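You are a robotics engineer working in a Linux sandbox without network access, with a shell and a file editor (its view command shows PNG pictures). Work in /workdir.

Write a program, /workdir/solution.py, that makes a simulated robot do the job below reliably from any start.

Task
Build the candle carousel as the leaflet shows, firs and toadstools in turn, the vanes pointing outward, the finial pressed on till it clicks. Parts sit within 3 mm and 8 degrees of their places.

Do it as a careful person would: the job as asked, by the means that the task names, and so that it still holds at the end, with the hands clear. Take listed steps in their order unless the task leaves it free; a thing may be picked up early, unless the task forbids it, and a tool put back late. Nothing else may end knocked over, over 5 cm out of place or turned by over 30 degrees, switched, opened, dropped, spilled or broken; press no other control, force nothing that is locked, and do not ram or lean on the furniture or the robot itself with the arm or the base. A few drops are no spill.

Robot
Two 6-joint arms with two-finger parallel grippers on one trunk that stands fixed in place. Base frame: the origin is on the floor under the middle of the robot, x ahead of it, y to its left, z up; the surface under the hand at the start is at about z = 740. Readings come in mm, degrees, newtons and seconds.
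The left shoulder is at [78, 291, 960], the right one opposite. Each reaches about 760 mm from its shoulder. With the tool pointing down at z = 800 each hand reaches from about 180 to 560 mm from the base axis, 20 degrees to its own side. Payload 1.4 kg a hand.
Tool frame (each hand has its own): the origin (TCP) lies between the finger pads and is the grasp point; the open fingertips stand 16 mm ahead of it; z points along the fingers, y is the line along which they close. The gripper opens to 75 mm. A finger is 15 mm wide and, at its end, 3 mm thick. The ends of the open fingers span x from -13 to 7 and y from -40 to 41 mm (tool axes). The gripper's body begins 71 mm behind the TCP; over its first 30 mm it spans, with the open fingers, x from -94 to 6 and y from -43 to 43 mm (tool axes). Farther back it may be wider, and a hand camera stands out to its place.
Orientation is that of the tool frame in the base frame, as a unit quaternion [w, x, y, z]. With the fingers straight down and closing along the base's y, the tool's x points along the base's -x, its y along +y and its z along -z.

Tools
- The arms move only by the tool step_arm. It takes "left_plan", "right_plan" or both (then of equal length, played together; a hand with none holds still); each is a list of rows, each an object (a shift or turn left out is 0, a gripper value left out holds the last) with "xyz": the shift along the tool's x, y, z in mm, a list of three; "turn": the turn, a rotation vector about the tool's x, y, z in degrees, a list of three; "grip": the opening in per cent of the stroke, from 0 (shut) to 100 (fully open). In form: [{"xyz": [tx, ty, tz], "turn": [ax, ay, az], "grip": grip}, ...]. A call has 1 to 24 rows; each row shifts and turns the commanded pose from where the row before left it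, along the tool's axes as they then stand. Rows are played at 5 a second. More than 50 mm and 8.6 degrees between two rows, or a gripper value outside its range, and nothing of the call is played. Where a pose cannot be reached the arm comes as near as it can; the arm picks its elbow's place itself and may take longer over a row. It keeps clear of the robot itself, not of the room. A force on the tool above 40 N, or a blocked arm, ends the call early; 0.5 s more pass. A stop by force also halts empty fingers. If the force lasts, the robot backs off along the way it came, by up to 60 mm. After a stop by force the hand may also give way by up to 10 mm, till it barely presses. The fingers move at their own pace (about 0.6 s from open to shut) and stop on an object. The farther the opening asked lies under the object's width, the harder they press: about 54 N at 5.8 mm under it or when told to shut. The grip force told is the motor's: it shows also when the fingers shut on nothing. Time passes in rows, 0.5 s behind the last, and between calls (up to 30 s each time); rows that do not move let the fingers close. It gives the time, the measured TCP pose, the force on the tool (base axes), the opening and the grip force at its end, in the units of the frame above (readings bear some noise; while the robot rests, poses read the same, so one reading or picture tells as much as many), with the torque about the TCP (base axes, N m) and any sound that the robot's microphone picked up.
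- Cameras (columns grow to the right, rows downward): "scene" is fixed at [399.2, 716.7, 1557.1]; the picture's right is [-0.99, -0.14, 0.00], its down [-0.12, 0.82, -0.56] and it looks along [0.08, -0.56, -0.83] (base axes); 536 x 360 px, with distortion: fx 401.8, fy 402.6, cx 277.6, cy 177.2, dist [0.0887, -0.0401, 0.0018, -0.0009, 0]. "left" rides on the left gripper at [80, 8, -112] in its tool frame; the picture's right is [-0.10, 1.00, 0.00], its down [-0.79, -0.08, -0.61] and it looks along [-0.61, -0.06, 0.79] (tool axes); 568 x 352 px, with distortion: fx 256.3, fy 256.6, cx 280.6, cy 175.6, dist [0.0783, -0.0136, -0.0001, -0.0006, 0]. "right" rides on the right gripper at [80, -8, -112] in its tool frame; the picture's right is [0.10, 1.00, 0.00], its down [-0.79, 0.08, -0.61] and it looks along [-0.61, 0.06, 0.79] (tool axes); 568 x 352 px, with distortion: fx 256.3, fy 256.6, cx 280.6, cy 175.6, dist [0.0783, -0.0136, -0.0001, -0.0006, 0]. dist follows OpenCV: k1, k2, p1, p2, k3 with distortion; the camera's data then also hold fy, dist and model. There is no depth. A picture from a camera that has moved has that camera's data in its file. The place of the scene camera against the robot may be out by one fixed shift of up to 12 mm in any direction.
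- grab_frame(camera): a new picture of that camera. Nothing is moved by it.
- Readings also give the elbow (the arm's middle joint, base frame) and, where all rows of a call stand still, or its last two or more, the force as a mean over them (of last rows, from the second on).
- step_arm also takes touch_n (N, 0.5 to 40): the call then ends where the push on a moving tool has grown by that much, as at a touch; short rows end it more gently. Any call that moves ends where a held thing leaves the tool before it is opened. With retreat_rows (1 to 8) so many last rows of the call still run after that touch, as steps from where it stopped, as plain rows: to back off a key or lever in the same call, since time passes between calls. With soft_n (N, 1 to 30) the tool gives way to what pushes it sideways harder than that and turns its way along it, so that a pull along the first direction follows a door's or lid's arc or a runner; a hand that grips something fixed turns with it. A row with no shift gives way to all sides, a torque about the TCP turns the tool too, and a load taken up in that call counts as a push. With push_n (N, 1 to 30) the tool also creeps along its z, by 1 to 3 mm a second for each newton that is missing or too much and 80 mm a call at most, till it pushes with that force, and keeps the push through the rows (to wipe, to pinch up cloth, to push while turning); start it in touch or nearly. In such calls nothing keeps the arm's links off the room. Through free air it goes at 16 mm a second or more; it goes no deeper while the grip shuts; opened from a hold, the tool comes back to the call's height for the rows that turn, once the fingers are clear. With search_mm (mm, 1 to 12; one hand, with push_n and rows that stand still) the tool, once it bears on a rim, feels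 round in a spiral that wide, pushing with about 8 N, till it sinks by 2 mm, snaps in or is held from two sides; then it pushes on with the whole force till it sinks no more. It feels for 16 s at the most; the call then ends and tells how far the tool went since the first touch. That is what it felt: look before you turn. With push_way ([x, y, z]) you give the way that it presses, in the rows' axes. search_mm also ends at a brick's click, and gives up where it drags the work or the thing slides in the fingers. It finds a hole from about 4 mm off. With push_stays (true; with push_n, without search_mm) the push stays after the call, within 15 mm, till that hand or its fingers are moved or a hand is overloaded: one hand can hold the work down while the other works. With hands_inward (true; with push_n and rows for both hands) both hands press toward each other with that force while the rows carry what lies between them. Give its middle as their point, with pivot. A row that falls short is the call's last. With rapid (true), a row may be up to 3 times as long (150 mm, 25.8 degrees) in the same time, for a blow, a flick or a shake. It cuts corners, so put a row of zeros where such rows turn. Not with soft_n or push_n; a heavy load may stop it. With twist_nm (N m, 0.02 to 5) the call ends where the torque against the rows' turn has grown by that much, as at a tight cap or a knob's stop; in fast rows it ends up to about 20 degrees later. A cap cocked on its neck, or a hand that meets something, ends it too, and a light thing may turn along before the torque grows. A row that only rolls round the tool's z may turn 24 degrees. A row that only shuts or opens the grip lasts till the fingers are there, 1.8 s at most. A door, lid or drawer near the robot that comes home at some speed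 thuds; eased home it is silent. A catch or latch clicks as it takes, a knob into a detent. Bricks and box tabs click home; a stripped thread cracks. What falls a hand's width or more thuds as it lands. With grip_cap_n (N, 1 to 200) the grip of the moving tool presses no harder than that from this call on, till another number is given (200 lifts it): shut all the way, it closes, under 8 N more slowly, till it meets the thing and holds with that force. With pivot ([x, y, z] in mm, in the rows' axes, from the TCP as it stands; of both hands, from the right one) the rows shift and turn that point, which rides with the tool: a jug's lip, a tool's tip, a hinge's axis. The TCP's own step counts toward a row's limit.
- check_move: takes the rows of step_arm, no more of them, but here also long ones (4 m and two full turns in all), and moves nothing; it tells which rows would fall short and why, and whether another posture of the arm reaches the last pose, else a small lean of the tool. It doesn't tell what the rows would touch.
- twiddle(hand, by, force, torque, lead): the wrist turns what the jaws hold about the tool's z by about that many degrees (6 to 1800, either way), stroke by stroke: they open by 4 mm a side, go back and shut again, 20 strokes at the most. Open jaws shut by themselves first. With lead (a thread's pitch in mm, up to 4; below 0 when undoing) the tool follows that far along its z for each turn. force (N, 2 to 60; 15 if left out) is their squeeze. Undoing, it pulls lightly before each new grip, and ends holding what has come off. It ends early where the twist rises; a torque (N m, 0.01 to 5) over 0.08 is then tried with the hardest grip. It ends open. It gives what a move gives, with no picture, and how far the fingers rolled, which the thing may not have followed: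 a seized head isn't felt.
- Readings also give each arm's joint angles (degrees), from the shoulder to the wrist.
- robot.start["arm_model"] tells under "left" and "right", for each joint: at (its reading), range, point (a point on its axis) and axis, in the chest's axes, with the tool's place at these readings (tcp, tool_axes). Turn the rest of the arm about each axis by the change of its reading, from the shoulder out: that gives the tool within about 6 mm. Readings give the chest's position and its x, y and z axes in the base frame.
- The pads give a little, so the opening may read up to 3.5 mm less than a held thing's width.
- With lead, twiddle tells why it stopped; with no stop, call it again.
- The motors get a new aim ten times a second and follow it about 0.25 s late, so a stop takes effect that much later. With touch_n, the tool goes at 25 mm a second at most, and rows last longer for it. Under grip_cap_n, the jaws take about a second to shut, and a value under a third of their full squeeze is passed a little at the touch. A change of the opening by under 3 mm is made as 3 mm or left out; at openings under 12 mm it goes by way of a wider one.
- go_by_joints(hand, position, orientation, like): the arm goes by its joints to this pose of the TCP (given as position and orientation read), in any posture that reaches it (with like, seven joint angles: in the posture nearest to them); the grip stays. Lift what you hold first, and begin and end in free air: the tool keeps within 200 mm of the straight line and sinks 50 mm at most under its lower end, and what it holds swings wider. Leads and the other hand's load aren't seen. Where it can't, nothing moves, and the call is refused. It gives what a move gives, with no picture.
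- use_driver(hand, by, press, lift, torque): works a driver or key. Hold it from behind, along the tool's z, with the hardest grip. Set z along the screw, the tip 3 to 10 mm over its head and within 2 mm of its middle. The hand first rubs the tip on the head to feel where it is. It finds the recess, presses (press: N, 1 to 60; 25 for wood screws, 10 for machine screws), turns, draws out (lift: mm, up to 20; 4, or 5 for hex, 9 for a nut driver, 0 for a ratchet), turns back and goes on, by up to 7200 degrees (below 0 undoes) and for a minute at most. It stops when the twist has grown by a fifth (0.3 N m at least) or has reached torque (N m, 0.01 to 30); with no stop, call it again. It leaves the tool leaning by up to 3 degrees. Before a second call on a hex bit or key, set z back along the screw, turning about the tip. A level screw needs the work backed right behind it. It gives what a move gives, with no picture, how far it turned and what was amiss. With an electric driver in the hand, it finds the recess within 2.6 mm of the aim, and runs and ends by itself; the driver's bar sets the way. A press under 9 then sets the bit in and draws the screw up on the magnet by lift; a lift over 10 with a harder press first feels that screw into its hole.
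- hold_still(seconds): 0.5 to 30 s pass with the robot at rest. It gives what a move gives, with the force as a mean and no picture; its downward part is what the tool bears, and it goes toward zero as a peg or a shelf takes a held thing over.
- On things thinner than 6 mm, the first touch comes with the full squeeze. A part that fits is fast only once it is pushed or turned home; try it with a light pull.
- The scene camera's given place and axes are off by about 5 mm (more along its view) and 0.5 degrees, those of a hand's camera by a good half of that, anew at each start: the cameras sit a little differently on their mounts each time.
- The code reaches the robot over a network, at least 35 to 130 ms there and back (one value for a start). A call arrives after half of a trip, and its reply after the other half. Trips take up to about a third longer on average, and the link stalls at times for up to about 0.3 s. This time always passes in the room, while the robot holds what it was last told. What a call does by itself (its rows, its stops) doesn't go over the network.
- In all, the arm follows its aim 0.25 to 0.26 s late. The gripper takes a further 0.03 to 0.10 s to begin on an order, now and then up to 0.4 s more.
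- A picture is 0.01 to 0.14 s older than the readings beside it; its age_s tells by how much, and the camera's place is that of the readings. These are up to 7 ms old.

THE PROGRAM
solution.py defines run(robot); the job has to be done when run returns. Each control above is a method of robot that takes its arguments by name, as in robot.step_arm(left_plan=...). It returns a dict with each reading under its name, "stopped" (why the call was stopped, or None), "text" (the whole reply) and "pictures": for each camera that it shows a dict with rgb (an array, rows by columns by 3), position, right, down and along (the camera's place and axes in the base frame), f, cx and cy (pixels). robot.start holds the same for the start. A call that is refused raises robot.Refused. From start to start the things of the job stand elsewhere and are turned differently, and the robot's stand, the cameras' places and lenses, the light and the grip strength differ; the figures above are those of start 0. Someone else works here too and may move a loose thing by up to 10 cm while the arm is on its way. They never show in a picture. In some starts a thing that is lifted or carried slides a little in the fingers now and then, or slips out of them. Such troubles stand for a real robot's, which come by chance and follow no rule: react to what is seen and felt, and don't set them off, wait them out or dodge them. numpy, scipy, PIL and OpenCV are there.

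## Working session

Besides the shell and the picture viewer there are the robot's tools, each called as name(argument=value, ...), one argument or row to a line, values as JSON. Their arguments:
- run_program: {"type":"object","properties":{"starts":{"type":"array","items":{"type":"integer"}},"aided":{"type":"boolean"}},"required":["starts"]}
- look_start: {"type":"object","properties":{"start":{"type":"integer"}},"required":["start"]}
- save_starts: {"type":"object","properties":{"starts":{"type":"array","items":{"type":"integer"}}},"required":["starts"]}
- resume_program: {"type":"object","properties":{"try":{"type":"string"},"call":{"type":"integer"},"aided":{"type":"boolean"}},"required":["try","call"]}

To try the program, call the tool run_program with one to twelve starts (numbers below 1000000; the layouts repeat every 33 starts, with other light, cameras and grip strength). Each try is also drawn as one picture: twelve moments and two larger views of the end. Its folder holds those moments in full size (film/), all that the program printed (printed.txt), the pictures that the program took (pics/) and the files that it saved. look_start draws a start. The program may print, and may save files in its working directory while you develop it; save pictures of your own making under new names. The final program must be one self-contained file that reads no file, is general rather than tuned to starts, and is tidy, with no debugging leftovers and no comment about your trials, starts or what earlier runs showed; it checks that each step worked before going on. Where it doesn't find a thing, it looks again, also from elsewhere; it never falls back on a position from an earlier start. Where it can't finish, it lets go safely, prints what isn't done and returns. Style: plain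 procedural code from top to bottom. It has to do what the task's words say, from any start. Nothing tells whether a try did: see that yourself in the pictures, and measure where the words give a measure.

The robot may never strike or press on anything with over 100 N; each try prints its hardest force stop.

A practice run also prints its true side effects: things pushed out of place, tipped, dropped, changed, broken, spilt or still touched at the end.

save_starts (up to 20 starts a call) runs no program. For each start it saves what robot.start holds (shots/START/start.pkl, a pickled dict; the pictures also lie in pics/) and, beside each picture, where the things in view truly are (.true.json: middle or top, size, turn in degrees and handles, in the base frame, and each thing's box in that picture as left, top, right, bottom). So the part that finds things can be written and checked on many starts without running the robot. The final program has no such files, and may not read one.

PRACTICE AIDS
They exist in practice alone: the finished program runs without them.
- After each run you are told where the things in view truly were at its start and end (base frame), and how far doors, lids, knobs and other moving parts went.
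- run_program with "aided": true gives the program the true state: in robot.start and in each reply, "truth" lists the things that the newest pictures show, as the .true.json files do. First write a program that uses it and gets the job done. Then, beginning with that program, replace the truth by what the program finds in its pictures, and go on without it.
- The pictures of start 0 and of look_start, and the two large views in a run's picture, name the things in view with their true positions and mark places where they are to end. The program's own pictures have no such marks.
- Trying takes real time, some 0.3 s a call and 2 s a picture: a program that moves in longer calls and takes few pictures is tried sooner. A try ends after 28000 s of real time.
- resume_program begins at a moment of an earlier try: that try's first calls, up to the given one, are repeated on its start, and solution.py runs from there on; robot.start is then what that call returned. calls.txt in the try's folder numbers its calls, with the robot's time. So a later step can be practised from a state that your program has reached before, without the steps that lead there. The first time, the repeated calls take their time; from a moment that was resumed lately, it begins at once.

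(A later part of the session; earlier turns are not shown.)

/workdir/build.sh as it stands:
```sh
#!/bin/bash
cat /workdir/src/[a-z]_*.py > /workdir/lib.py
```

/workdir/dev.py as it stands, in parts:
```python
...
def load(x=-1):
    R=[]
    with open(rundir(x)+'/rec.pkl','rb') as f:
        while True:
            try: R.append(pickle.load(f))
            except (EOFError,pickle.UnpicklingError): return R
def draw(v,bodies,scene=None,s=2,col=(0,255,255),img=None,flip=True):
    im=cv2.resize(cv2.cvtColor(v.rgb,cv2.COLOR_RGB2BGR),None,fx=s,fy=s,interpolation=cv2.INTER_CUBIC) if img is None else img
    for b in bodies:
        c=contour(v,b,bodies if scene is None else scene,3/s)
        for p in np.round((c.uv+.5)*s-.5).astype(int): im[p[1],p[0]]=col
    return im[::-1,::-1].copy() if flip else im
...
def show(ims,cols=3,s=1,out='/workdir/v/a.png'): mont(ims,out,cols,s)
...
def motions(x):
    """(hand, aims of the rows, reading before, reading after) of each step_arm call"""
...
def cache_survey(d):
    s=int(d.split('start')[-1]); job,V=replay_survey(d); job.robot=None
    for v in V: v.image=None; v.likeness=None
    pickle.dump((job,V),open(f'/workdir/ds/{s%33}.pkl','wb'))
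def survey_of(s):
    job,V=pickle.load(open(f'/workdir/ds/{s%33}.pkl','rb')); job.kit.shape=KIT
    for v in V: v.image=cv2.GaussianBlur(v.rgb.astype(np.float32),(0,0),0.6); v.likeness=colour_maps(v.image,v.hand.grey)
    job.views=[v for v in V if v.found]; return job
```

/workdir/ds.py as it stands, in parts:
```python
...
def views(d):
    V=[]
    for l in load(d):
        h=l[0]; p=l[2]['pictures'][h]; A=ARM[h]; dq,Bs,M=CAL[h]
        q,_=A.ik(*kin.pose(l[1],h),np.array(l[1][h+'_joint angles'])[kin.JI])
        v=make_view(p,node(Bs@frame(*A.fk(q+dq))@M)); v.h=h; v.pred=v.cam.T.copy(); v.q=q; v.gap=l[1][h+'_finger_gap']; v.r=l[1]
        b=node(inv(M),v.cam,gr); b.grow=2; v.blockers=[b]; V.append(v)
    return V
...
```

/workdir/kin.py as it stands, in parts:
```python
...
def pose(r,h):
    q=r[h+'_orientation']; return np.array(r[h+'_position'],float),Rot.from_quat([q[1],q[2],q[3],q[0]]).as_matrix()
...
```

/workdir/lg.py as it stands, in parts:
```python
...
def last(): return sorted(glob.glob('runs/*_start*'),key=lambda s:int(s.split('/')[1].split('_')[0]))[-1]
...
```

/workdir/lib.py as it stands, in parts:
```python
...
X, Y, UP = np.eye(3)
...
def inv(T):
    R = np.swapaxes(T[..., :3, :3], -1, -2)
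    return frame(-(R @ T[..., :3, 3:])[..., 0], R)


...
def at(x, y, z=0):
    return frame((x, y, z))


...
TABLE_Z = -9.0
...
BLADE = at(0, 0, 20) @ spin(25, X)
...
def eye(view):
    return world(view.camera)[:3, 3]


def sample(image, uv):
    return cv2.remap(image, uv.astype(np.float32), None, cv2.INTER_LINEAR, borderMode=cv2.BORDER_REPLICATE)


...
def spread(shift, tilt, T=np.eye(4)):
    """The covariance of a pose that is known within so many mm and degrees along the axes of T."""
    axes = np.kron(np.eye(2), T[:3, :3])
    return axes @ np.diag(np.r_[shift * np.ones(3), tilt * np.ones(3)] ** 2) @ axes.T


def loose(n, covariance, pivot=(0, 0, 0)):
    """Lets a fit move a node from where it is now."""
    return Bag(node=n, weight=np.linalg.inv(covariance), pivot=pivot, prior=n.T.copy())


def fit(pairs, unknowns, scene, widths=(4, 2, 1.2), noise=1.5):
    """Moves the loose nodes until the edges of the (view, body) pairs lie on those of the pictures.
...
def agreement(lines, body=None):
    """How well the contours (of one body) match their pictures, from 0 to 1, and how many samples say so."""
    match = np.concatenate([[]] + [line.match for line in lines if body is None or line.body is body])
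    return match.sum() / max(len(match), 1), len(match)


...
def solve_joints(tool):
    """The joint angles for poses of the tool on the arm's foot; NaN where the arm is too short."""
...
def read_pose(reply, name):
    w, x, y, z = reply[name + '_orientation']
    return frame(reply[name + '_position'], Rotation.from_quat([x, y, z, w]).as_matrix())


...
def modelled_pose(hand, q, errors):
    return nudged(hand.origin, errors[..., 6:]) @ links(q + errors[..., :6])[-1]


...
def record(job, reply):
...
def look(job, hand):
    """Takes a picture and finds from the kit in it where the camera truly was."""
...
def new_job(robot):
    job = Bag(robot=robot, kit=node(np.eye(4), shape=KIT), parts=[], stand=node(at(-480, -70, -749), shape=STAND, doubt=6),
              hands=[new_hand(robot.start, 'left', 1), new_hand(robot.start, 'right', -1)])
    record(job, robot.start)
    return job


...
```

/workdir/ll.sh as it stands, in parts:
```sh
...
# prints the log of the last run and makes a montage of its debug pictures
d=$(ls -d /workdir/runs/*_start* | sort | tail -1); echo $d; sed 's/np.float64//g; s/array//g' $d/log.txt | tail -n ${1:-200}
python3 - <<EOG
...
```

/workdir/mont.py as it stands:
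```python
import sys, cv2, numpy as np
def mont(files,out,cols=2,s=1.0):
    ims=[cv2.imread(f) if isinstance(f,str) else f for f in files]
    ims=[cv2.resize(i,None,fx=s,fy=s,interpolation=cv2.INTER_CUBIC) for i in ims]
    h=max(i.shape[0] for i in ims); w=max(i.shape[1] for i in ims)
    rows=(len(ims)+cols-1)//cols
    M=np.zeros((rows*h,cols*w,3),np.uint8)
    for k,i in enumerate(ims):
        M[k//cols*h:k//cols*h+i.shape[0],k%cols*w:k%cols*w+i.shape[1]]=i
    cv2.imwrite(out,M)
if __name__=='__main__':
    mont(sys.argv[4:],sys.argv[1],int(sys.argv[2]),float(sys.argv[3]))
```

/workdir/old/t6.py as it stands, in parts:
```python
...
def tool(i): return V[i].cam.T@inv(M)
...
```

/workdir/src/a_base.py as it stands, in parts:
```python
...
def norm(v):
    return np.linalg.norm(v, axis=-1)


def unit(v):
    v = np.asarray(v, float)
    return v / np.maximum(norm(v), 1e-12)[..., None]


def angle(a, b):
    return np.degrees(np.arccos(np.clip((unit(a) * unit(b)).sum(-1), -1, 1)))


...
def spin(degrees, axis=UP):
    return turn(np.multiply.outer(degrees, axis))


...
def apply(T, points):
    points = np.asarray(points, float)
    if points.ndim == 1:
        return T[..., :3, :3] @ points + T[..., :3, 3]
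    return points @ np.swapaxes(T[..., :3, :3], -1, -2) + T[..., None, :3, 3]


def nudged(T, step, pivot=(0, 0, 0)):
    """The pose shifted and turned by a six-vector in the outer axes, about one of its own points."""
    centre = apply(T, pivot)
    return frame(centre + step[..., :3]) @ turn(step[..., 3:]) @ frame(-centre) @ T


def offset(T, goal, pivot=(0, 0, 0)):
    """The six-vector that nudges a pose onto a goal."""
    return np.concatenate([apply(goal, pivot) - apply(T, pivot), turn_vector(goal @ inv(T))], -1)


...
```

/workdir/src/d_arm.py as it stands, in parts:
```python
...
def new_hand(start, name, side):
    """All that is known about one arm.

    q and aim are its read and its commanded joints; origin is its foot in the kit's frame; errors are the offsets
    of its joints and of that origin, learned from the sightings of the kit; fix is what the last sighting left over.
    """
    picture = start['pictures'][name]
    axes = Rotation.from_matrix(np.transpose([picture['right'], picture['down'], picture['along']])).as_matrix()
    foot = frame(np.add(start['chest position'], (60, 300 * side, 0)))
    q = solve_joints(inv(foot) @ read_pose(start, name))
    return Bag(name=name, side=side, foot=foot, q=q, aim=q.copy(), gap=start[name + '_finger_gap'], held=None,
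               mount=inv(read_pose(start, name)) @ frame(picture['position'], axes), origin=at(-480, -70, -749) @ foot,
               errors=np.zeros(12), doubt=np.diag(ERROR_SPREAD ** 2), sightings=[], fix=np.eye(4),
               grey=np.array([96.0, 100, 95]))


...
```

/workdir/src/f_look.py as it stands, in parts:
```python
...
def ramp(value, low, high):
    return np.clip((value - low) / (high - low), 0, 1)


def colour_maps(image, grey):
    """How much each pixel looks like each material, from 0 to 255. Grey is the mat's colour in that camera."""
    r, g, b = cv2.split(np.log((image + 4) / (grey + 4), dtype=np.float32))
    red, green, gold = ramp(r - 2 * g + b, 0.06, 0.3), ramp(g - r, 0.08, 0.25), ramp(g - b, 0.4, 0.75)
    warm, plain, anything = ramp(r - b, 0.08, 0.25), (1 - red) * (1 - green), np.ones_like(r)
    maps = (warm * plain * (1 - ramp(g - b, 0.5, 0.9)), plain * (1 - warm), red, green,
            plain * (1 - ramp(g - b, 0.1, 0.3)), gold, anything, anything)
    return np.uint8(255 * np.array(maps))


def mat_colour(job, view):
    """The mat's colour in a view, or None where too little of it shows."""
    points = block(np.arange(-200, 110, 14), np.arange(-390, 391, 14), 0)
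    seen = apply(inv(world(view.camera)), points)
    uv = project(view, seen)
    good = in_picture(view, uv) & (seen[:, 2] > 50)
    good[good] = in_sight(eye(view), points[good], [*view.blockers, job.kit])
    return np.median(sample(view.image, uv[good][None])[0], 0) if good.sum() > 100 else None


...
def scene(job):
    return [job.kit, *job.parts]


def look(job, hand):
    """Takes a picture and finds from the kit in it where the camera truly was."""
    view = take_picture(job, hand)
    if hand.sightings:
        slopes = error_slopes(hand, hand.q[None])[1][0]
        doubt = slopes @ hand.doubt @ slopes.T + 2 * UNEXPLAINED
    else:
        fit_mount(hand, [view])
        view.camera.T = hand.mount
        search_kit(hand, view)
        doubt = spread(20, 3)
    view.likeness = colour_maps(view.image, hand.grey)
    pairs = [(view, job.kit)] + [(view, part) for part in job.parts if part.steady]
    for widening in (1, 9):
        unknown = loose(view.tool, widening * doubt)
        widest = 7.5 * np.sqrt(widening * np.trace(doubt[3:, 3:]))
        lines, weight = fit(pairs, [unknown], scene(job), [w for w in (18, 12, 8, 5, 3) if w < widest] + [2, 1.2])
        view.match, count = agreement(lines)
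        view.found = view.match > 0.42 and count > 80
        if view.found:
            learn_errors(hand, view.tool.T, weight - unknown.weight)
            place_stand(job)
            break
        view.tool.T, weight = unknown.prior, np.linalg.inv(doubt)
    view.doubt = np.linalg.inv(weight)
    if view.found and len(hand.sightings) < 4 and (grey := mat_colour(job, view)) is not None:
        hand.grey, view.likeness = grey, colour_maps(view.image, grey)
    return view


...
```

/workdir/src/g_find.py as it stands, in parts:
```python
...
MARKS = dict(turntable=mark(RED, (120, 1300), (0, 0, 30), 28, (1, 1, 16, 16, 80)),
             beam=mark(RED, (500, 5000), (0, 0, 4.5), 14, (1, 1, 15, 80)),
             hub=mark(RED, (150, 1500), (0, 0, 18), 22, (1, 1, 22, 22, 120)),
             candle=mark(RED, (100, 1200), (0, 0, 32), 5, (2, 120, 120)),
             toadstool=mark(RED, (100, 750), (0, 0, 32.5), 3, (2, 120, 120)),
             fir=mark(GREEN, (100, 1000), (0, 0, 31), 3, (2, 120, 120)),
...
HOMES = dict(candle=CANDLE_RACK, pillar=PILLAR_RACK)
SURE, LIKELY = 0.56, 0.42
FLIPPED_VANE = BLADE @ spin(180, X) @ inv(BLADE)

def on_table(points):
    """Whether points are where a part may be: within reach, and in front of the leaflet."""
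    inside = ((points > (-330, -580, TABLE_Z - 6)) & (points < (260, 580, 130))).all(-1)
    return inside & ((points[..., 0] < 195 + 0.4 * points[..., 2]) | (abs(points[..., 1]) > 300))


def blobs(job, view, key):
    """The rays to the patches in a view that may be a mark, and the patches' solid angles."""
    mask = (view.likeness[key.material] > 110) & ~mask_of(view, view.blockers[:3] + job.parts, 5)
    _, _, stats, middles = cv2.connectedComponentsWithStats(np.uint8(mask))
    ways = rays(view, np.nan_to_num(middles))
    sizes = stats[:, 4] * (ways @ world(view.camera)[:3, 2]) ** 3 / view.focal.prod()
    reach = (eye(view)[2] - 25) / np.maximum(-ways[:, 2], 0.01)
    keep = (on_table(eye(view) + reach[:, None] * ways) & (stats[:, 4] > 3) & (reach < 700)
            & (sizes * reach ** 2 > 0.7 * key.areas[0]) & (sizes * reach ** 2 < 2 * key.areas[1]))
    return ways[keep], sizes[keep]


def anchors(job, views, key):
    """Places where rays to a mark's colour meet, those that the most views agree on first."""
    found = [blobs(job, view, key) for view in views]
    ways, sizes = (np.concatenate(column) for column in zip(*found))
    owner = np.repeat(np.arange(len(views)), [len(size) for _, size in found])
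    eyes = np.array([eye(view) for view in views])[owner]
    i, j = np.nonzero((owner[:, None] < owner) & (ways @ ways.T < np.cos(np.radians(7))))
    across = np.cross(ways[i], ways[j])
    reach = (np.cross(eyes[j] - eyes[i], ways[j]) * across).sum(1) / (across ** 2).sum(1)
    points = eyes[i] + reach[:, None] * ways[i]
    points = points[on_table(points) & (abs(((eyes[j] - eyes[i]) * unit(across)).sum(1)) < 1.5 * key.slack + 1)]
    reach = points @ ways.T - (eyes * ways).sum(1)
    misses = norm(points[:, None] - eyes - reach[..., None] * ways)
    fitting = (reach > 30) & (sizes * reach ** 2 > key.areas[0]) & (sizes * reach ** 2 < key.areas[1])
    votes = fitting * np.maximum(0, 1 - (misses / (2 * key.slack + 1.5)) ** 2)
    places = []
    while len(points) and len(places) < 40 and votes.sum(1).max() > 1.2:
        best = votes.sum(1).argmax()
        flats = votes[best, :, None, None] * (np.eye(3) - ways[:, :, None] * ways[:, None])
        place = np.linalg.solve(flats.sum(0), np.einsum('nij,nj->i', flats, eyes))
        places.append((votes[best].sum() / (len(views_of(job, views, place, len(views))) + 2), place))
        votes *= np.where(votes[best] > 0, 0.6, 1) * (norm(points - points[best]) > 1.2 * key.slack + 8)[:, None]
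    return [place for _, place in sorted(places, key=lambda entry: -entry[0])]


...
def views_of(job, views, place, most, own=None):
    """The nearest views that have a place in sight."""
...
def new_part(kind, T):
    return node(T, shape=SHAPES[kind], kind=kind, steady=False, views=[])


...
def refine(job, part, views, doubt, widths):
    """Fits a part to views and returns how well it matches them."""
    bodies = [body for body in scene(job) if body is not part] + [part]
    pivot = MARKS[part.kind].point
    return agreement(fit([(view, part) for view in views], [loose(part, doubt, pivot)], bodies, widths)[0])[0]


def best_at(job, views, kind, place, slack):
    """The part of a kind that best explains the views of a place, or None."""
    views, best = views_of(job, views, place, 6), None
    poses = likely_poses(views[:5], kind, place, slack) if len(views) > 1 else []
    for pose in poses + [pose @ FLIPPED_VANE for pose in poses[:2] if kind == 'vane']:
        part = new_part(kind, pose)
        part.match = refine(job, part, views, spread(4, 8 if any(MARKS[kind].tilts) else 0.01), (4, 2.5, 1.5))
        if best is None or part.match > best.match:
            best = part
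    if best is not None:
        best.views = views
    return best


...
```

View /workdir/v/a.png

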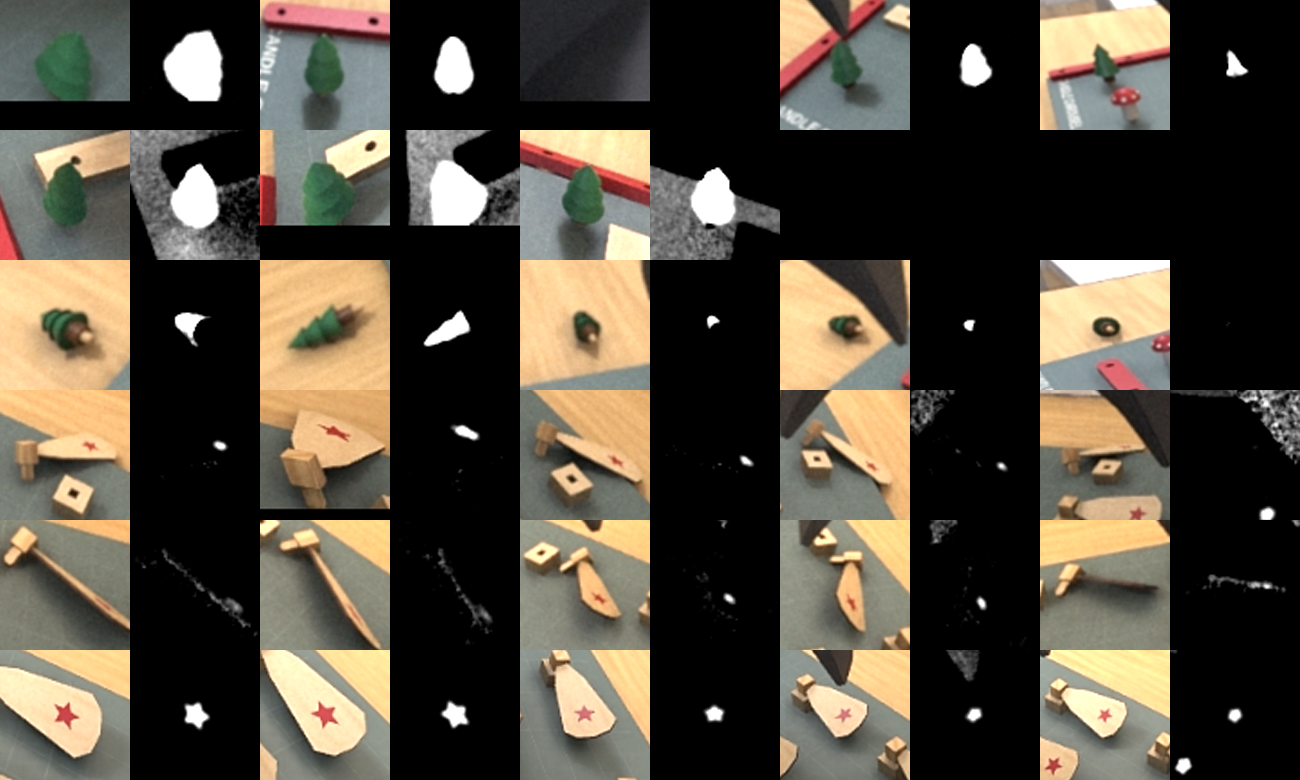

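```bash
cd /workdir; export OMP_NUM_THREADS=1 OPENBLAS_NUM_THREADS=1; python3 td.py -v 3 9 2 | grep -E "vane|^[0-9]|beam" | sed 's/np.float64//g; s/array//g' | cut -c1-120
```

```text
3: 12s tries 25 missing ['vane'] [beam [-181.  327.    4.] d[0.1 0.5 0.5] tilt 4/0] [vane [ 103. -146.    2.] d[-100.   
    vane [ -64. -222.   20.] (0.79, 6, ([ -63., -200.,   14.]), 2)
    vane [   2. -222.   20.] (0.79, 6, ([   3., -200.,   14.]), 2)
    vane [-178. -315.   14.] (0.67, 6, ([-174., -336.,   10.]), 72)
    vane [-104. -341.   14.] (0.65, 6, ([ -82., -339.,   10.]), 72)
    vane [-102. -446.   -5.] (0.59, 6, ([ -81., -441.,    2.]), 156)
    vane [-290. -353.   21.] (0.14, 2, ([-279., -373.,   22.]), 115)
    vane [-303. -350.   13.] (0.12, 2, ([-284., -356.,    5.]), 30)
    vane [-325.  198.   12.] (0.03, 2, ([-344.,  192.,    5.]), 55)
    vane [-319. -322.    2.] (0.09, 2, ([-321., -304.,   11.]), 168)
    vane [-294. -349.   50.] (0.12, 2, ([-301., -345.,   31.]), 84)
    vane [-297. -331.   43.] (0.07, 3, ([-313., -336.,   26.]), 96)
    vane [-313. -271.   35.] (0.07, 3, ([-321., -290.,   22.]), 121)
    vane [-322. -257.   12.] (0.17, 2, ([-302., -264.,    7.]), 5)
    vane [-214. -366.  106.] (0.14, 5, ([-218., -352.,  116.]), 69)
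    beam [-173. -178.  -12.] (0.08, 6, ([-203., -200.,   12.]), 7)
    beam [-187.  336.   -2.] (0.84, 6, ([-181.,  328.,    5.]), 4)
9: 13s tries 27 missing ['vane'] [beam [-148.  265.    4.] d[0.9 0.1 0.1] tilt 8/0] [vane [  61. -221.   10.] d[  7.8 -9
    vane [ -64. -222.   20.] (0.77, 6, ([ -63., -200.,   14.]), 2)
    vane [-262.  388.  313.] None
    vane [  68. -342.   20.] (0.78, 6, ([  68., -320.,   14.]), 2)
    vane [-198. -106.   13.] (0.64, 6, ([-202.,  -84.,    9.]), 72)
    vane [ -59. -333.   14.] (0.68, 6, ([ -37., -334.,    9.]), 72)
    vane [-133. -460.  280.] None
    vane [-316.  137.   56.] (0.22, 2, ([-298.,  153.,   64.]), 32)
    vane [-311. -293.   40.] (0.24, 2, ([-313., -316.,   41.]), 127)
    vane [-312. -224.   -9.] (0.09, 3, ([-309., -206.,    6.]), 154)
    vane [-309. -230.   32.] (0.09, 3, ([-305., -211.,   22.]), 23)
    vane [-307. -261.   16.] (0.1, 3, ([-288., -263.,    6.]), 37)
    vane [-322. -222.    2.] (0.15, 3, ([-328., -211.,   17.]), 151)
    vane [  -4. -415.    5.] (0.53, 6, ([  18., -414.,    0.]), 71)
    vane [-325. -208.    8.] (0.14, 3, ([-317., -205.,   33.]), 102)
    beam [ 88. 198.   7.] (0.13, 6, ([ 66., 189.,  11.]), 50)
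    beam [-159. -194.   -8.] (0.11, 6, ([-139., -216.,   11.]), 6)
    beam [-147.  263.    3.] (0.85, 6, ([-147.,  265.,    4.]), 8)
2: 15s tries 51 missing ['fir', 'vane'] [fir [-92. 370.  27.] d[ 54.7 -78.2   0.8] tilt 1/0] [toadstool [-190.  351.   2
    vane [-278. -412.   40.] None
    vane [-249. -236.   81.] None
    vane [-260. -183.   70.] None
    vane [-321. -310.    1.] None
    vane [-260. -421.   68.] None
    vane [-276. -188.   66.] None
    vane [-250. -207.   44.] None
    vane [-252. -210.   22.] None
    vane [-240. -461.   97.] None
    vane [-259. -127.   65.] None
    vane [-320.   20.   -1.] None
    vane [ -64. -222.   19.] (0.81, 6, ([ -63., -200.,   14.]), 1)
    vane [-235. -217.   45.] None
    vane [  68. -342.   19.] (0.81, 5, ([  68., -320.,   14.]), 1)
    beam [ 78. 203.   4.] (0.22, 6, ([ 62., 183.,  23.]), 26)
    beam [-145.  392.   17.] None
    beam [-160. -156.   -9.] (0.13, 6, ([-170., -109.,   38.]), 26)
    beam [-67. 408.   0.] (0.52, 3, ([-85., 410.,   0.]), 23)
    beam [ 81. 203.   2.] (0.25, 6, ([ 96., 177.,  18.]), 25)
    beam [-160. -156.   -5.] (0.1, 6, ([-163., -126.,   78.]), 83)
    beam [ 76. 194.  12.] (0.25, 6, ([ 51., 174.,  29.]), 27)
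    beam [ 68. 209.  11.] (0.18, 6, ([ 52., 203.,  19.]), 41)
```

```bash
cd /workdir; python3 - <<'EOF'
s=open('src/f_look.py').read()
s=s.replace('''    red, green, gold = ramp(r - 2 * g + b, 0.06, 0.3), ramp(g - r, 0.08, 0.25), ramp(g - b, 0.4, 0.75)
''','''    red = ramp(r - 2 * g + b, 0.08, 0.3) * ramp(r - g, 0.15, 0.35)
    green, gold = ramp(2 * g - r - b, 0.12, 0.35) * (1 - ramp(r - g, 0.05, 0.22)), ramp(g - b, 0.4, 0.75)
''')
s=s.replace('''    if view.found and len(hand.sightings) < 4 and (grey := mat_colour(job, view)) is not None:
        hand.grey, view.likeness = grey, colour_maps(view.image, grey)
''','''    if view.found and len(hand.greys) < 12:
        hand.greys += mat_colours(job, view)
''').replace("colour_maps(view.image, hand.grey)","colour_maps(view)")
s=s.replace('''def colour_maps(image, grey):
    """How much each pixel looks like each material, from 0 to 255. Grey is the mat's colour in that camera."""
    r, g, b = cv2.split(np.log((image + 4) / (grey + 4), dtype=np.float32))''','''def colour_maps(view):
    """How much each pixel looks like each material, from 0 to 255. The mat's colour serves as the neutral grey."""
    r, g, b = cv2.split(np.log(view.image + 4) - np.float32(np.median(view.hand.greys, 0)))''')
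s=s.replace('''def mat_colour(job, view):
    """The mat's colour in a view, or None where too little of it shows."""''','''def mat_colours(job, view):
    """A list with the logarithm of the mat's colour in a view; it is empty where too little of the mat shows."""''')
s=s.replace('''    return np.median(sample(view.image, uv[good][None])[0], 0) if good.sum() > 100 else None''','''    if good.sum() < 100:
        return []
    logs = np.log(sample(view.image, uv[good][None])[0] + 4)
    return [np.median(logs - logs.mean(1, keepdims=True), 0)]''')
open('src/f_look.py','w').write(s)
s=open('src/d_arm.py').read()
s=s.replace("grey=np.array([96.0, 100, 95]))","greys=[np.array([-0.015, 0.035, -0.02])])")
open('src/d_arm.py','w').write(s)
s=open('dev.py').read()
s=s.replace("colour_maps(v.image,v.hand.grey)","colour_maps(v)")
open('dev.py','w').write(s)
s=open('src/g_find.py').read()
s=s.replace("(-330, -580, TABLE_Z - 6)","(-290, -580, TABLE_Z - 6)")
s=s.replace('''    _, _, stats, middles = cv2.connectedComponentsWithStats(np.uint8(mask))
''','''    count, labels, stats, middles = cv2.connectedComponentsWithStats(np.uint8(mask))
    vivid = np.bincount(labels[view.likeness[key.material] > 200], minlength=count) > 1
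''').replace("& (stats[:, 4] > 3) & (reach < 700)","& vivid & (reach < 700)")
s=s.replace('''        places.append((votes[best].sum() / (len(views_of(job, views, place, len(views))) + 2), place))
''','''        witnesses = len(views_of(job, views, place, len(views)))
        if witnesses > 1 and on_table(place):
            places.append((votes[best].sum() / (witnesses + 3), place))
''')
s=s.replace('''    """Fits a part to views and returns how well it matches them."""
    bodies = [body for body in scene(job) if body is not part] + [part]
    pivot = MARKS[part.kind].point
    return agreement(fit([(view, part) for view in views], [loose(part, doubt, pivot)], bodies, widths)[0])[0]
''','''    """Fits a part to views. Returns how well it matches them, leaving out the worst view of every three."""
    bodies = [body for body in scene(job) if body is not part] + [part]
    lines = fit([(view, part) for view in views], [loose(part, doubt, MARKS[part.kind].point)], bodies, widths)[0]
    return agreement(sorted(lines, key=lambda line: line.match.mean())[len(lines) // 3:])[0]


def levelled(kind, pose):
    """The nearest upright pose of a part, with its mark in the same place."""
    way = unit(np.cross(pose[:3, 2], UP))
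    return nudged(pose, np.r_[0, 0, 0, way * angle(pose[:3, 2], UP)], MARKS[kind].point)
''')
s=s.replace('''    if best is not None:
        best.views = views
    return best
''','''    if best is None:
        return None
    if kind == 'beam' and best.T[2, 2] < 0:
        best.T = best.T @ FLIPPED_BEAM
    if angle(best.T[:3, 2], UP) < 18:
        upright = new_part(kind, levelled(kind, best.T))
        upright.match = refine(job, upright, views, spread(3, (0.1, 0.1, 3)), (2.5, 1.5))
        best = upright if upright.match > best.match - 0.025 else best
    best.views = views
    return best
''').replace("FLIPPED_VANE = BLADE @ spin(180, X) @ inv(BLADE)","FLIPPED_VANE, FLIPPED_BEAM = BLADE @ spin(180, X) @ inv(BLADE), at(0, 0, 9) @ spin(180, X)")
s=s.replace("SURE, LIKELY = 0.56, 0.42","SURE, LIKELY = 0.58, 0.44")
open('src/g_find.py','w').write(s)
EOF
./build.sh; export OMP_NUM_THREADS=1 OPENBLAS_NUM_THREADS=1; ls -d runs/018_* | xargs -P2 -I{} python3 -c "from dev import *; cache_survey('/workdir/{}')"; python3 td.py 0 1 2 3 4 6 > /tmp/a & python3 td.py 7 8 9 10 11 12 > /tmp/b; wait; cat /tmp/a /tmp/b
cat > t.py <<'EOF'
from dev import *
ims=[]
for s in (1,2):
    job,V=pickle.load(open(f'ds/{s}.pkl','rb'))
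    for k,v in enumerate(V):
        if v.match<.45: print(s,k,v.match); v.image=None; ims.append(draw(v,[job.kit,job.stand],s=1))
show(ims,3)
EOF
python3 t.py
```

```text
0: 14s tries 21 missing ['vane'] [beam [-128.  394.    4.] d[-23.3  -1.2   0.4] tilt 0/0] low fir0.56 false [(0.32, 'vane')]
1: 14s tries 22 missing [] low vane0.56 false [(0.34, 'vane')]
2: 12s tries 22 missing [] [beam [-123.  411.    0.] d[33.5 -0.5  0.2] tilt 23/33] low  false [(0.44, 'beam')]
3: 13s tries 19 missing [] low  false [(0.26, 'vane')]
4: 12s tries 18 missing [] low  false [(0.29, 'vane')]
6: 12s tries 18 missing [] low  false [(0.26, 'vane')]
7: 14s tries 23 missing ['turntable'] [beam [-148.  265.    4.] d[1.4 0.1 0.1] tilt 15/0] low  false [(0.3, 'vane')]
8: 17s tries 25 missing ['vane'] [vane [ 108. -143.    2.] d[-104.9  -57.6   11.8] tilt 0/44] low vane0.46 false [(0.32, 'vane')]
9: 15s tries 23 missing ['vane'] [vane [  61. -221.   10.] d[  8.  -99.4   3.7] tilt 0/71] low vane0.55 false [(0.42, 'vane')]
10: 13s tries 20 missing [] low  false [(0.29, 'vane')]
11: 11s tries 16 missing [] [beam [-148.  265.    4.] d[ 1.  -0.  -0.1] tilt 7/0] low  false [(0.17, 'beam')]
12: 13s tries 21 missing [] [beam [-148.  265.    4.] d[226.6 -89.8  11.3] tilt 22/0] low  false [(0.35, 'vane')]
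1 14 0.07759900312399212
```

View /workdir/v/a.png

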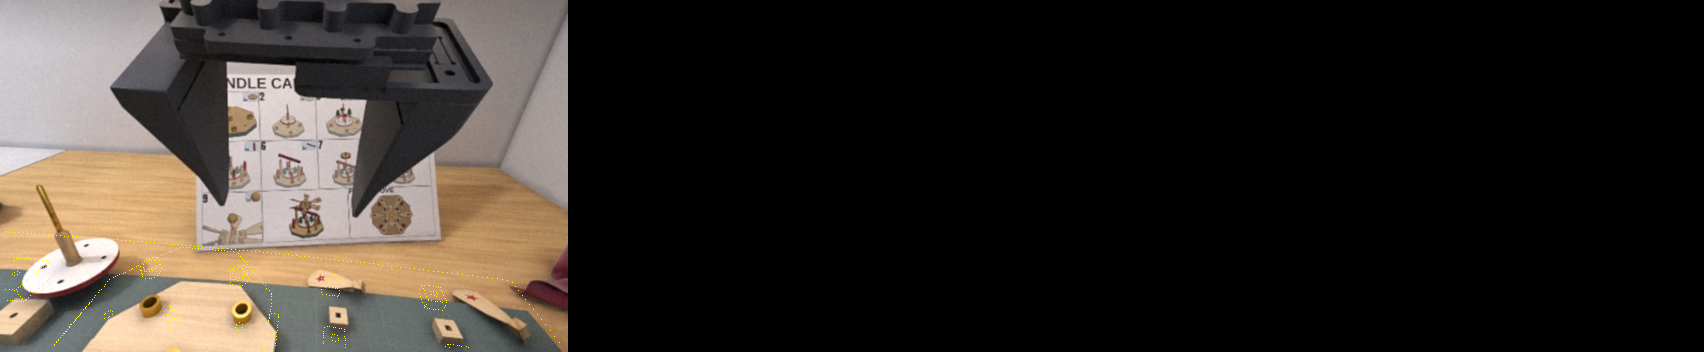

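```bash
cd /workdir; cat > t.py <<'EOF'
from dev import *
R=load('/workdir/runs/018_start34'); job=new_job(Bag(start=R[0])); n=0
for i,(name,kw,r) in enumerate(R[1:]):
    if name=='step_arm': record(job,r); last=r; lk=kw
    else:
        n+=1
        job.robot=Bag(grab_frame=lambda camera:r); h=job.hands[kw['camera']=='right']; v=look(job,h)
        if 13<=n<=17:
            p=r['pictures']['right']; print(n,round(v.match,2),h.q,last['right_joint angles'],last['stopped'],len(lk['right_plan']),last['right_force'],p.get('age_s'),np.array(p['position'])-apply(read_pose(last,'right'),h.mount[:3,3]));print('   ',h.errors,offset(np.eye(4),h.fix),np.sqrt(np.diag(h.doubt)))
        if n==15: print([l for l in last['text'].split('\n') if not l.startswith(('left','right'))]); V=v
for dx in(1,):
    T=V.tool.T.copy(); h=V.hand; print(offset(T,modelled_pose(h,solve_joints(inv(h.foot)@read_pose([r for nm,k,r in R[1:] if nm=='step_arm'][0],'right')),h.errors))[:0])
EOF
python3 t.py; grep -n "" runs/018_start34/calls.txt | sed -n 28,38p
```

```text
13 0.65 [22.83 -7.22 15.92 61.02  0.82 -2.5 ] [22.9, -7.2, 0.0, 105.9, 61.0, 89.2, -2.4] None 8 [1.2, -0.7, 0.6] 0.048 [ 3.62  1.47 -3.93]
    [  0.1   -1.69  -1.24  -2.68   0.76   0.15 -16.58  -8.86  -8.45   0.02  -0.02   0.28] [ 0.08 -0.01  0.06 -0.   -0.03 -0.  ] [ 2.66  2.36  2.29  2.05  1.22  2.36 11.63 12.03  8.35  0.4   0.4   3.21]
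14 0.55 [ 21.58  19.06  -0.29  55.95   3.86 -13.16] [21.6, 19.1, 0.0, 89.6, 56.0, 86.1, -13.1] None 6 [-3.5, -1.4, -1.6] 0.039 [ 3.15  1.8  -4.14]
    [  0.15  -0.02  -0.94  -4.61   0.59   0.25 -24.65 -13.13  -0.73  -0.     0.01   0.42] [ 0.46  0.   -0.21  0.08  0.12 -0.09] [2.58 0.82 1.48 1.37 0.47 0.87 3.83 5.31 6.04 0.39 0.4  2.65]
15 0.08 [ 24.08  51.79 -54.49  77.76  -9.37  22.61] [24.1, 51.6, 0.0, 35.9, 77.5, 99.4, 22.6] None 8 [3.5, 2.1, 2.0] 0.04 [ 3.47 -0.04 -3.91]
    [  0.15  -0.02  -0.94  -4.61   0.59   0.25 -24.65 -13.13  -0.73  -0.     0.01   0.42] [ 0.46  0.   -0.21  0.08  0.12 -0.09] [2.58 0.82 1.48 1.37 0.47 0.87 3.83 5.31 6.04 0.39 0.4  2.65]
['time_s: 48.9', 'chest position: [-0.0, 0.2, 959.9]', 'chest axes: [[1.0, 0.0, 0.0], [0.0, 1.0, 0.0], [0.0, 0.0, 1.0]]']
16 0.55 [ -6.91  36.31 -25.64  64.48   5.98 -16.91] [-6.9, 36.4, 0.0, 64.3, 64.6, 84.0, -16.9] None 11 [0.0, 0.8, -0.5] 0.041 [ 3.37  0.57 -4.09]
    [  0.09   0.1   -0.94  -4.57   0.76  -0.   -25.14 -11.92  -1.36   0.07  -0.18   0.24] [ 0.35  0.21  0.21 -0.15 -0.16 -0.04] [2.57 0.58 1.44 1.33 0.28 0.38 1.75 2.81 5.88 0.25 0.32 2.59]
17 0.61 [  5.9   13.63   5.71  60.02 -15.25  39.88] [5.9, 13.7, 0.0, 95.7, 60.0, 105.2, 39.9] None 11 [0.9, -0.1, 0.3] 0.046 [ 2.68 -1.62 -4.03]
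    [  0.1    0.15  -0.99  -4.59   0.81   0.11 -25.35 -12.51  -1.72   0.05  -0.23   0.27] [ 0.16 -0.16  0.06 -0.22 -0.03  0.17] [2.57 0.54 1.21 1.19 0.27 0.29 1.69 2.18 5.32 0.24 0.32 2.58]
[]
28:28 42.4 s step_arm
29:29 44.5 s step_arm
30:30 44.6 s grab_frame
31:31 46.6 s step_arm
32:32 46.7 s grab_frame
33:33 48.9 s step_arm
34:34 49.0 s grab_frame
35:35 51.8 s step_arm
36:36 52.1 s grab_frame
37:37 54.9 s step_arm
38:38 54.9 s grab_frame
```

```bash
cd /workdir; cat > t.py <<'EOF'
from dev import *
job,V=pickle.load(open('ds/1.pkl','rb')); v=V[14]; v.image=cv2.GaussianBlur(v.rgb.astype(np.float32),(0,0),0.6); v.likeness=colour_maps(v); h=v.hand
q=np.array([24.08,51.79,-54.49,77.76,-9.37,22.61]); T0=modelled_pose(h,q,h.errors); print(offset(T0,v.tool.T))
for a in (-8,-4,0,4,8):
    v.tool.T=T0@spin(a,Y); l,_=fit([(v,job.kit)],[loose(v.tool,spread(10,3))],[job.kit],(12,8,5,3,2,1.2)); print(a,agreement(l),offset(T0,v.tool.T))
v.tool.T=T0; a=draw(v,[job.kit],s=1); show([a],1)
EOF
python3 t.py
```

```text
[-0.37  1.17  0.24 -0.31  0.13  0.03]
-8 (np.float64(0.6972914137013946), 638) [12.52  3.1  20.58  1.7  -3.64 -0.03]
-4 (np.float64(0.3406739561583416), 600) [10.45 12.33 10.13 -0.39 -5.62 -1.44]
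0 (np.float64(0.08516030286844956), 813) [ -0.41  -8.44 -19.93  -0.18  -1.47  -2.32]
4 (np.float64(0.10273033550294144), 924) [-2.72 10.61 -8.07 -2.95  2.95 -4.46]
8 (np.float64(0.0650215692544981), 1114) [-24.52  -3.14  -2.96  -1.26   2.37  -0.21]
```

```bash
cd /workdir; cat > t.py <<'EOF'
from dev import *
for d in sorted(glob.glob('runs/018_*')):
    for nm,A,q0,q1 in motions('/workdir/'+d):
        e=A[-1]-q1
        if abs(e).max()>1.3: print(d[-2:],nm,len(A)-1,'aim',A[-1],'err',e,'maxstep',abs(np.diff(A,axis=0)).max(0).round())
EOF
python3 t.py | head -30
```

```text
33 left 4 aim [-46.62 -49.37  46.88  69.07  10.87 -19.65] err [-1.59 -1.06  0.92 -0.46 -0.35  1.96] maxstep [1. 1. 0. 0. 0. 2.]
33 left 10 aim [ 62.23 -38.37  43.29  72.07 -15.44  62.11] err [107.26   9.94  -2.7    2.56 -26.66  83.72] maxstep [16.  2.  1.  0.  4. 12.]
33 left 11 aim [ 93.97   3.31  11.    67.55 -12.86  87.44] err [138.95  51.64 -34.99  -1.97 -24.06 109.01] maxstep [6. 7. 5. 2. 3. 5.]
35 right 17 aim [ -8.47 -39.58  44.98  80.38  21.23 -77.34] err [-3.23 -1.08  0.65  1.69  1.28 -3.93] maxstep [7. 2. 1. 3. 2. 8.]
35 right 2 aim [ 14.61 -37.37  40.87  77.9   12.51 -54.55] err [-1.23 -1.11 -0.06  0.72  0.28 -1.38] maxstep [12.  1.  2.  1.  4. 11.]
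35 right 9 aim [-17.52  -4.46  24.58  64.91  22.02 -74.65] err [-1.85 -0.16  0.08  0.1   1.38 -2.32] maxstep [5. 5. 3. 2. 2. 3.]
35 right 8 aim [ 21.25  -6.67  25.88  59.48  20.16 -58.7 ] err [-0.09 -1.93  1.22  0.03  0.03 -0.2 ] maxstep [7. 0. 0. 1. 0. 3.]
35 right 13 aim [  37.45    4.54   14.24   76.92   21.44 -106.28] err [ 0.28 -1.72  1.39 -0.07  0.42 -0.74] maxstep [2. 1. 1. 2. 0. 5.]
35 right 24 aim [ -1.29 -14.99  13.35  75.54   5.29 -21.09] err [-1.67 -1.82  0.75 -0.08  0.59 -1.15] maxstep [2. 1. 0. 0. 1. 5.]
35 right 9 aim [-10.07 -19.26  13.14  75.07   1.85  -2.1 ] err [-2.27 -1.46  0.71 -0.26  1.24 -1.86] maxstep [2. 1. 0. 0. 1. 4.]
36 left 10 aim [ 47.05  31.6  -21.19  68.52 -19.63  59.17] err [-0.21  1.   -1.58  0.78 -0.26  0.13] maxstep [1. 7. 8. 2. 0. 2.]
36 right 8 aim [ 33.1   27.35 -13.76  59.37  11.14 -19.96] err [ 0.21  1.2  -1.54  0.37  0.43 -0.5 ] maxstep [2. 6. 5. 0. 2. 3.]
37 right 8 aim [ 25.05  40.75 -35.13  63.42  -7.5   25.94] err [ 0.37  1.27 -1.41  0.75 -0.63  0.36] maxstep [1. 5. 7. 3. 3. 7.]
39 left 10 aim [ 29.7   32.09 -21.48  72.14 -18.9   62.61] err [ 0.39  1.17 -1.58  1.08 -0.61  0.57] maxstep [1. 8. 9. 2. 1. 4.]
39 right 9 aim [-27.46  26.19 -13.67  66.72  19.24 -57.39] err [-0.3   1.18 -1.42  0.96  0.43 -0.69] maxstep [0. 8. 8. 1. 0. 2.]
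41 right 8 aim [ 40.3   38.33 -31.53  57.07 -11.04  25.41] err [ 0.09  1.01 -1.32  0.31 -0.25  0.49] maxstep [1. 1. 1. 1. 3. 7.]
44 left 4 aim [-12.56  -0.84  20.14  48.22  -9.45  24.14] err [ 0.22  1.35 -0.4  -0.26 -0.13  0.34] maxstep [4. 2. 1. 4. 3. 8.]
```

```bash
cd /workdir; cat > t.py <<'EOF'
from dev import *
rows=[]
for s in (0,1,2,3,4,6,7,8,9,10,11,12):
    job,V=pickle.load(open(f'ds/{s}.pkl','rb'))
    for h in job.hands:
        for q,T,W in h.sightings: rows.append([s,*q,*offset(modelled_pose(h,q,h.errors),T)])
rows=np.array(rows); print(rows[:,7:].std(0)); print(rows[np.argsort(rows[:,3])][:10].round(1)); print(rows[np.argsort(-norm(rows[:,7:10]))][:6].round(1))
R=load('/workdir/runs/018_start33')
for n,k,r in R[1:]:
    if n=='step_arm':
        o=[l for l in r['text'].split('\n') if not l.startswith(('time_s','left_','right_','chest','left joints','right joints'))]
        if o: print(o,r['left_joint angles'],r['left_position'],r['left_elbow'])
R=load('/workdir/runs/018_start35')
for n,k,r in R[1:]:
    if n=='step_arm':
        o=[l for l in r['text'].split('\n') if not l.startswith(('time_s','left_','right_','chest','left joints','right joints'))]
        if o: print(o,r['right_joint angles'],r['right_position'],r['right_elbow'])
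EOF
python3 t.py | head -40
```

```text
[0.92 1.   0.63 0.14 0.24 0.13]
[[  3.   35.8  48.1 -49.5  72.7  -2.9  15.6   1.   -1.2  -1.   -0.1   0.3  -0. ]
 [ 12.   26.2  42.2 -39.1  65.5  -9.7  23.    0.2  -0.7  -1.3  -0.1   0.2  -0. ]
 [ 10.   25.9  41.6 -38.1  65.4 -10.3  28.1   0.7  -1.7  -1.7   0.1  -0.1  -0. ]
 [  6.   24.6  41.1 -37.4  65.2  -7.9  27.3   0.7  -1.3  -0.8  -0.1   0.1  -0. ]
 [  9.   35.6  40.9 -36.   65.9  -7.   20.4   0.7  -0.9  -1.   -0.1   0.1  -0. ]
 [  6.  -21.5  40.3 -34.4  65.2   7.8 -21.2   0.4   1.2  -0.6  -0.1   0.2  -0. ]
 [ 10.   43.3  39.1 -34.1  70.5 -18.7  56.5  -0.3   0.   -0.9  -0.1  -0.2   0.2]
 [  4.   24.7  39.5 -33.7  62.7  -6.9  25.6   0.3  -1.1  -0.5  -0.1   0.2  -0. ]
 [  1.  -20.7  38.8 -32.7  65.1   6.9 -21.2   0.2   1.2  -0.9  -0.1   0.2  -0.1]
 [  8.   43.8  38.3 -32.6  68.2 -17.3  50.4  -0.7   0.3  -0.7  -0.1  -0.1   0.2]]
[[   2.   -22.6   -6.9   15.7   60.6   -0.5    1.3  -11.6    3.3   -0.6   -0.5   -3.    -0.5]
 [   7.    29.2    9.5    7.9   78.1   21.7 -105.8    2.8   -1.8    0.7    0.    -0.3   -0.3]
 [   6.    -9.5    2.9   16.6   73.6   22.1  -94.2    0.1   -3.2    0.5   -0.4   -0.2   -0.1]
 [   7.    25.8    2.7   16.1   72.1   23.2  -92.3    1.7   -2.     0.8    0.2   -0.2   -0.1]
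 [   0.     0.2   -9.9   27.2   76.5   24.6 -106.6    0.8   -2.5    0.5   -0.1   -0.    -0.1]
 [   9.    24.5   19.    -3.9   49.6  -10.1   19.8    0.5   -2.3   -1.1    0.1   -0.1   -0.1]]
["left hand out of reach, approached as far as the arm can: row 1 (row 1: the arm would meet the robot's body; short by 6.0 mm and 1.0 degrees)"] [45.0, -48.4, 0.0, 136.0, 69.6, 101.1, 21.5] [156.9, 226.4, 968.2] [-66.1, 425.0, 1134.9]
["left hand out of reach, approached as far as the arm can: row 1 (row 1: the arm would meet the robot's body; short by 5.0 mm and 1.0 degrees)"] [45.0, -48.4, 0.0, 136.0, 69.6, 101.1, 21.5] [156.9, 226.5, 968.2] [-66.1, 425.0, 1134.9]
["left hand out of reach, approached as far as the arm can: row 1 (row 1: the arm would meet the robot's body; short by 5.0 mm and 1.0 degrees)"] [45.0, -48.4, 0.0, 136.0, 69.6, 101.1, 21.5] [156.9, 226.5, 968.2] [-66.1, 425.0, 1134.9]
["left hand out of reach, approached as far as the arm can: row 1 (row 1: the arm would meet the robot's body; short by 5.0 mm and 1.0 degrees)"] [45.0, -48.4, 0.0, 136.0, 69.6, 101.1, 21.5] [156.9, 226.5, 968.2] [-66.1, 425.0, 1134.9]
["left hand out of reach, approached as far as the arm can: row 1 (row 1: the arm would meet the robot's body; short by 4.0 mm and 1.0 degrees)"] [45.0, -48.4, 0.0, 136.0, 69.6, 101.1, 21.5] [156.9, 226.5, 968.1] [-66.1, 425.0, 1134.9]
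["left hand out of reach, approached as far as the arm can: row 2 (row 2: the arm would meet the robot's body; short by 10.0 mm and 2.0 degrees)"] [44.5, -48.2, 0.0, 136.0, 69.5, 101.0, 21.0] [157.4, 227.1, 967.8] [-65.7, 423.8, 1135.9]
["right hand out of reach, approached as far as the arm can: row 16 (row 16: the arm would meet the robot's body; short by 4.0 mm and 1.0 degrees)"] [-5.1, -38.6, 0.0, 134.3, 78.6, 70.1, -73.2] [177.2, -293.5, 956.7] [-83.9, -286.9, 1165.9]
```

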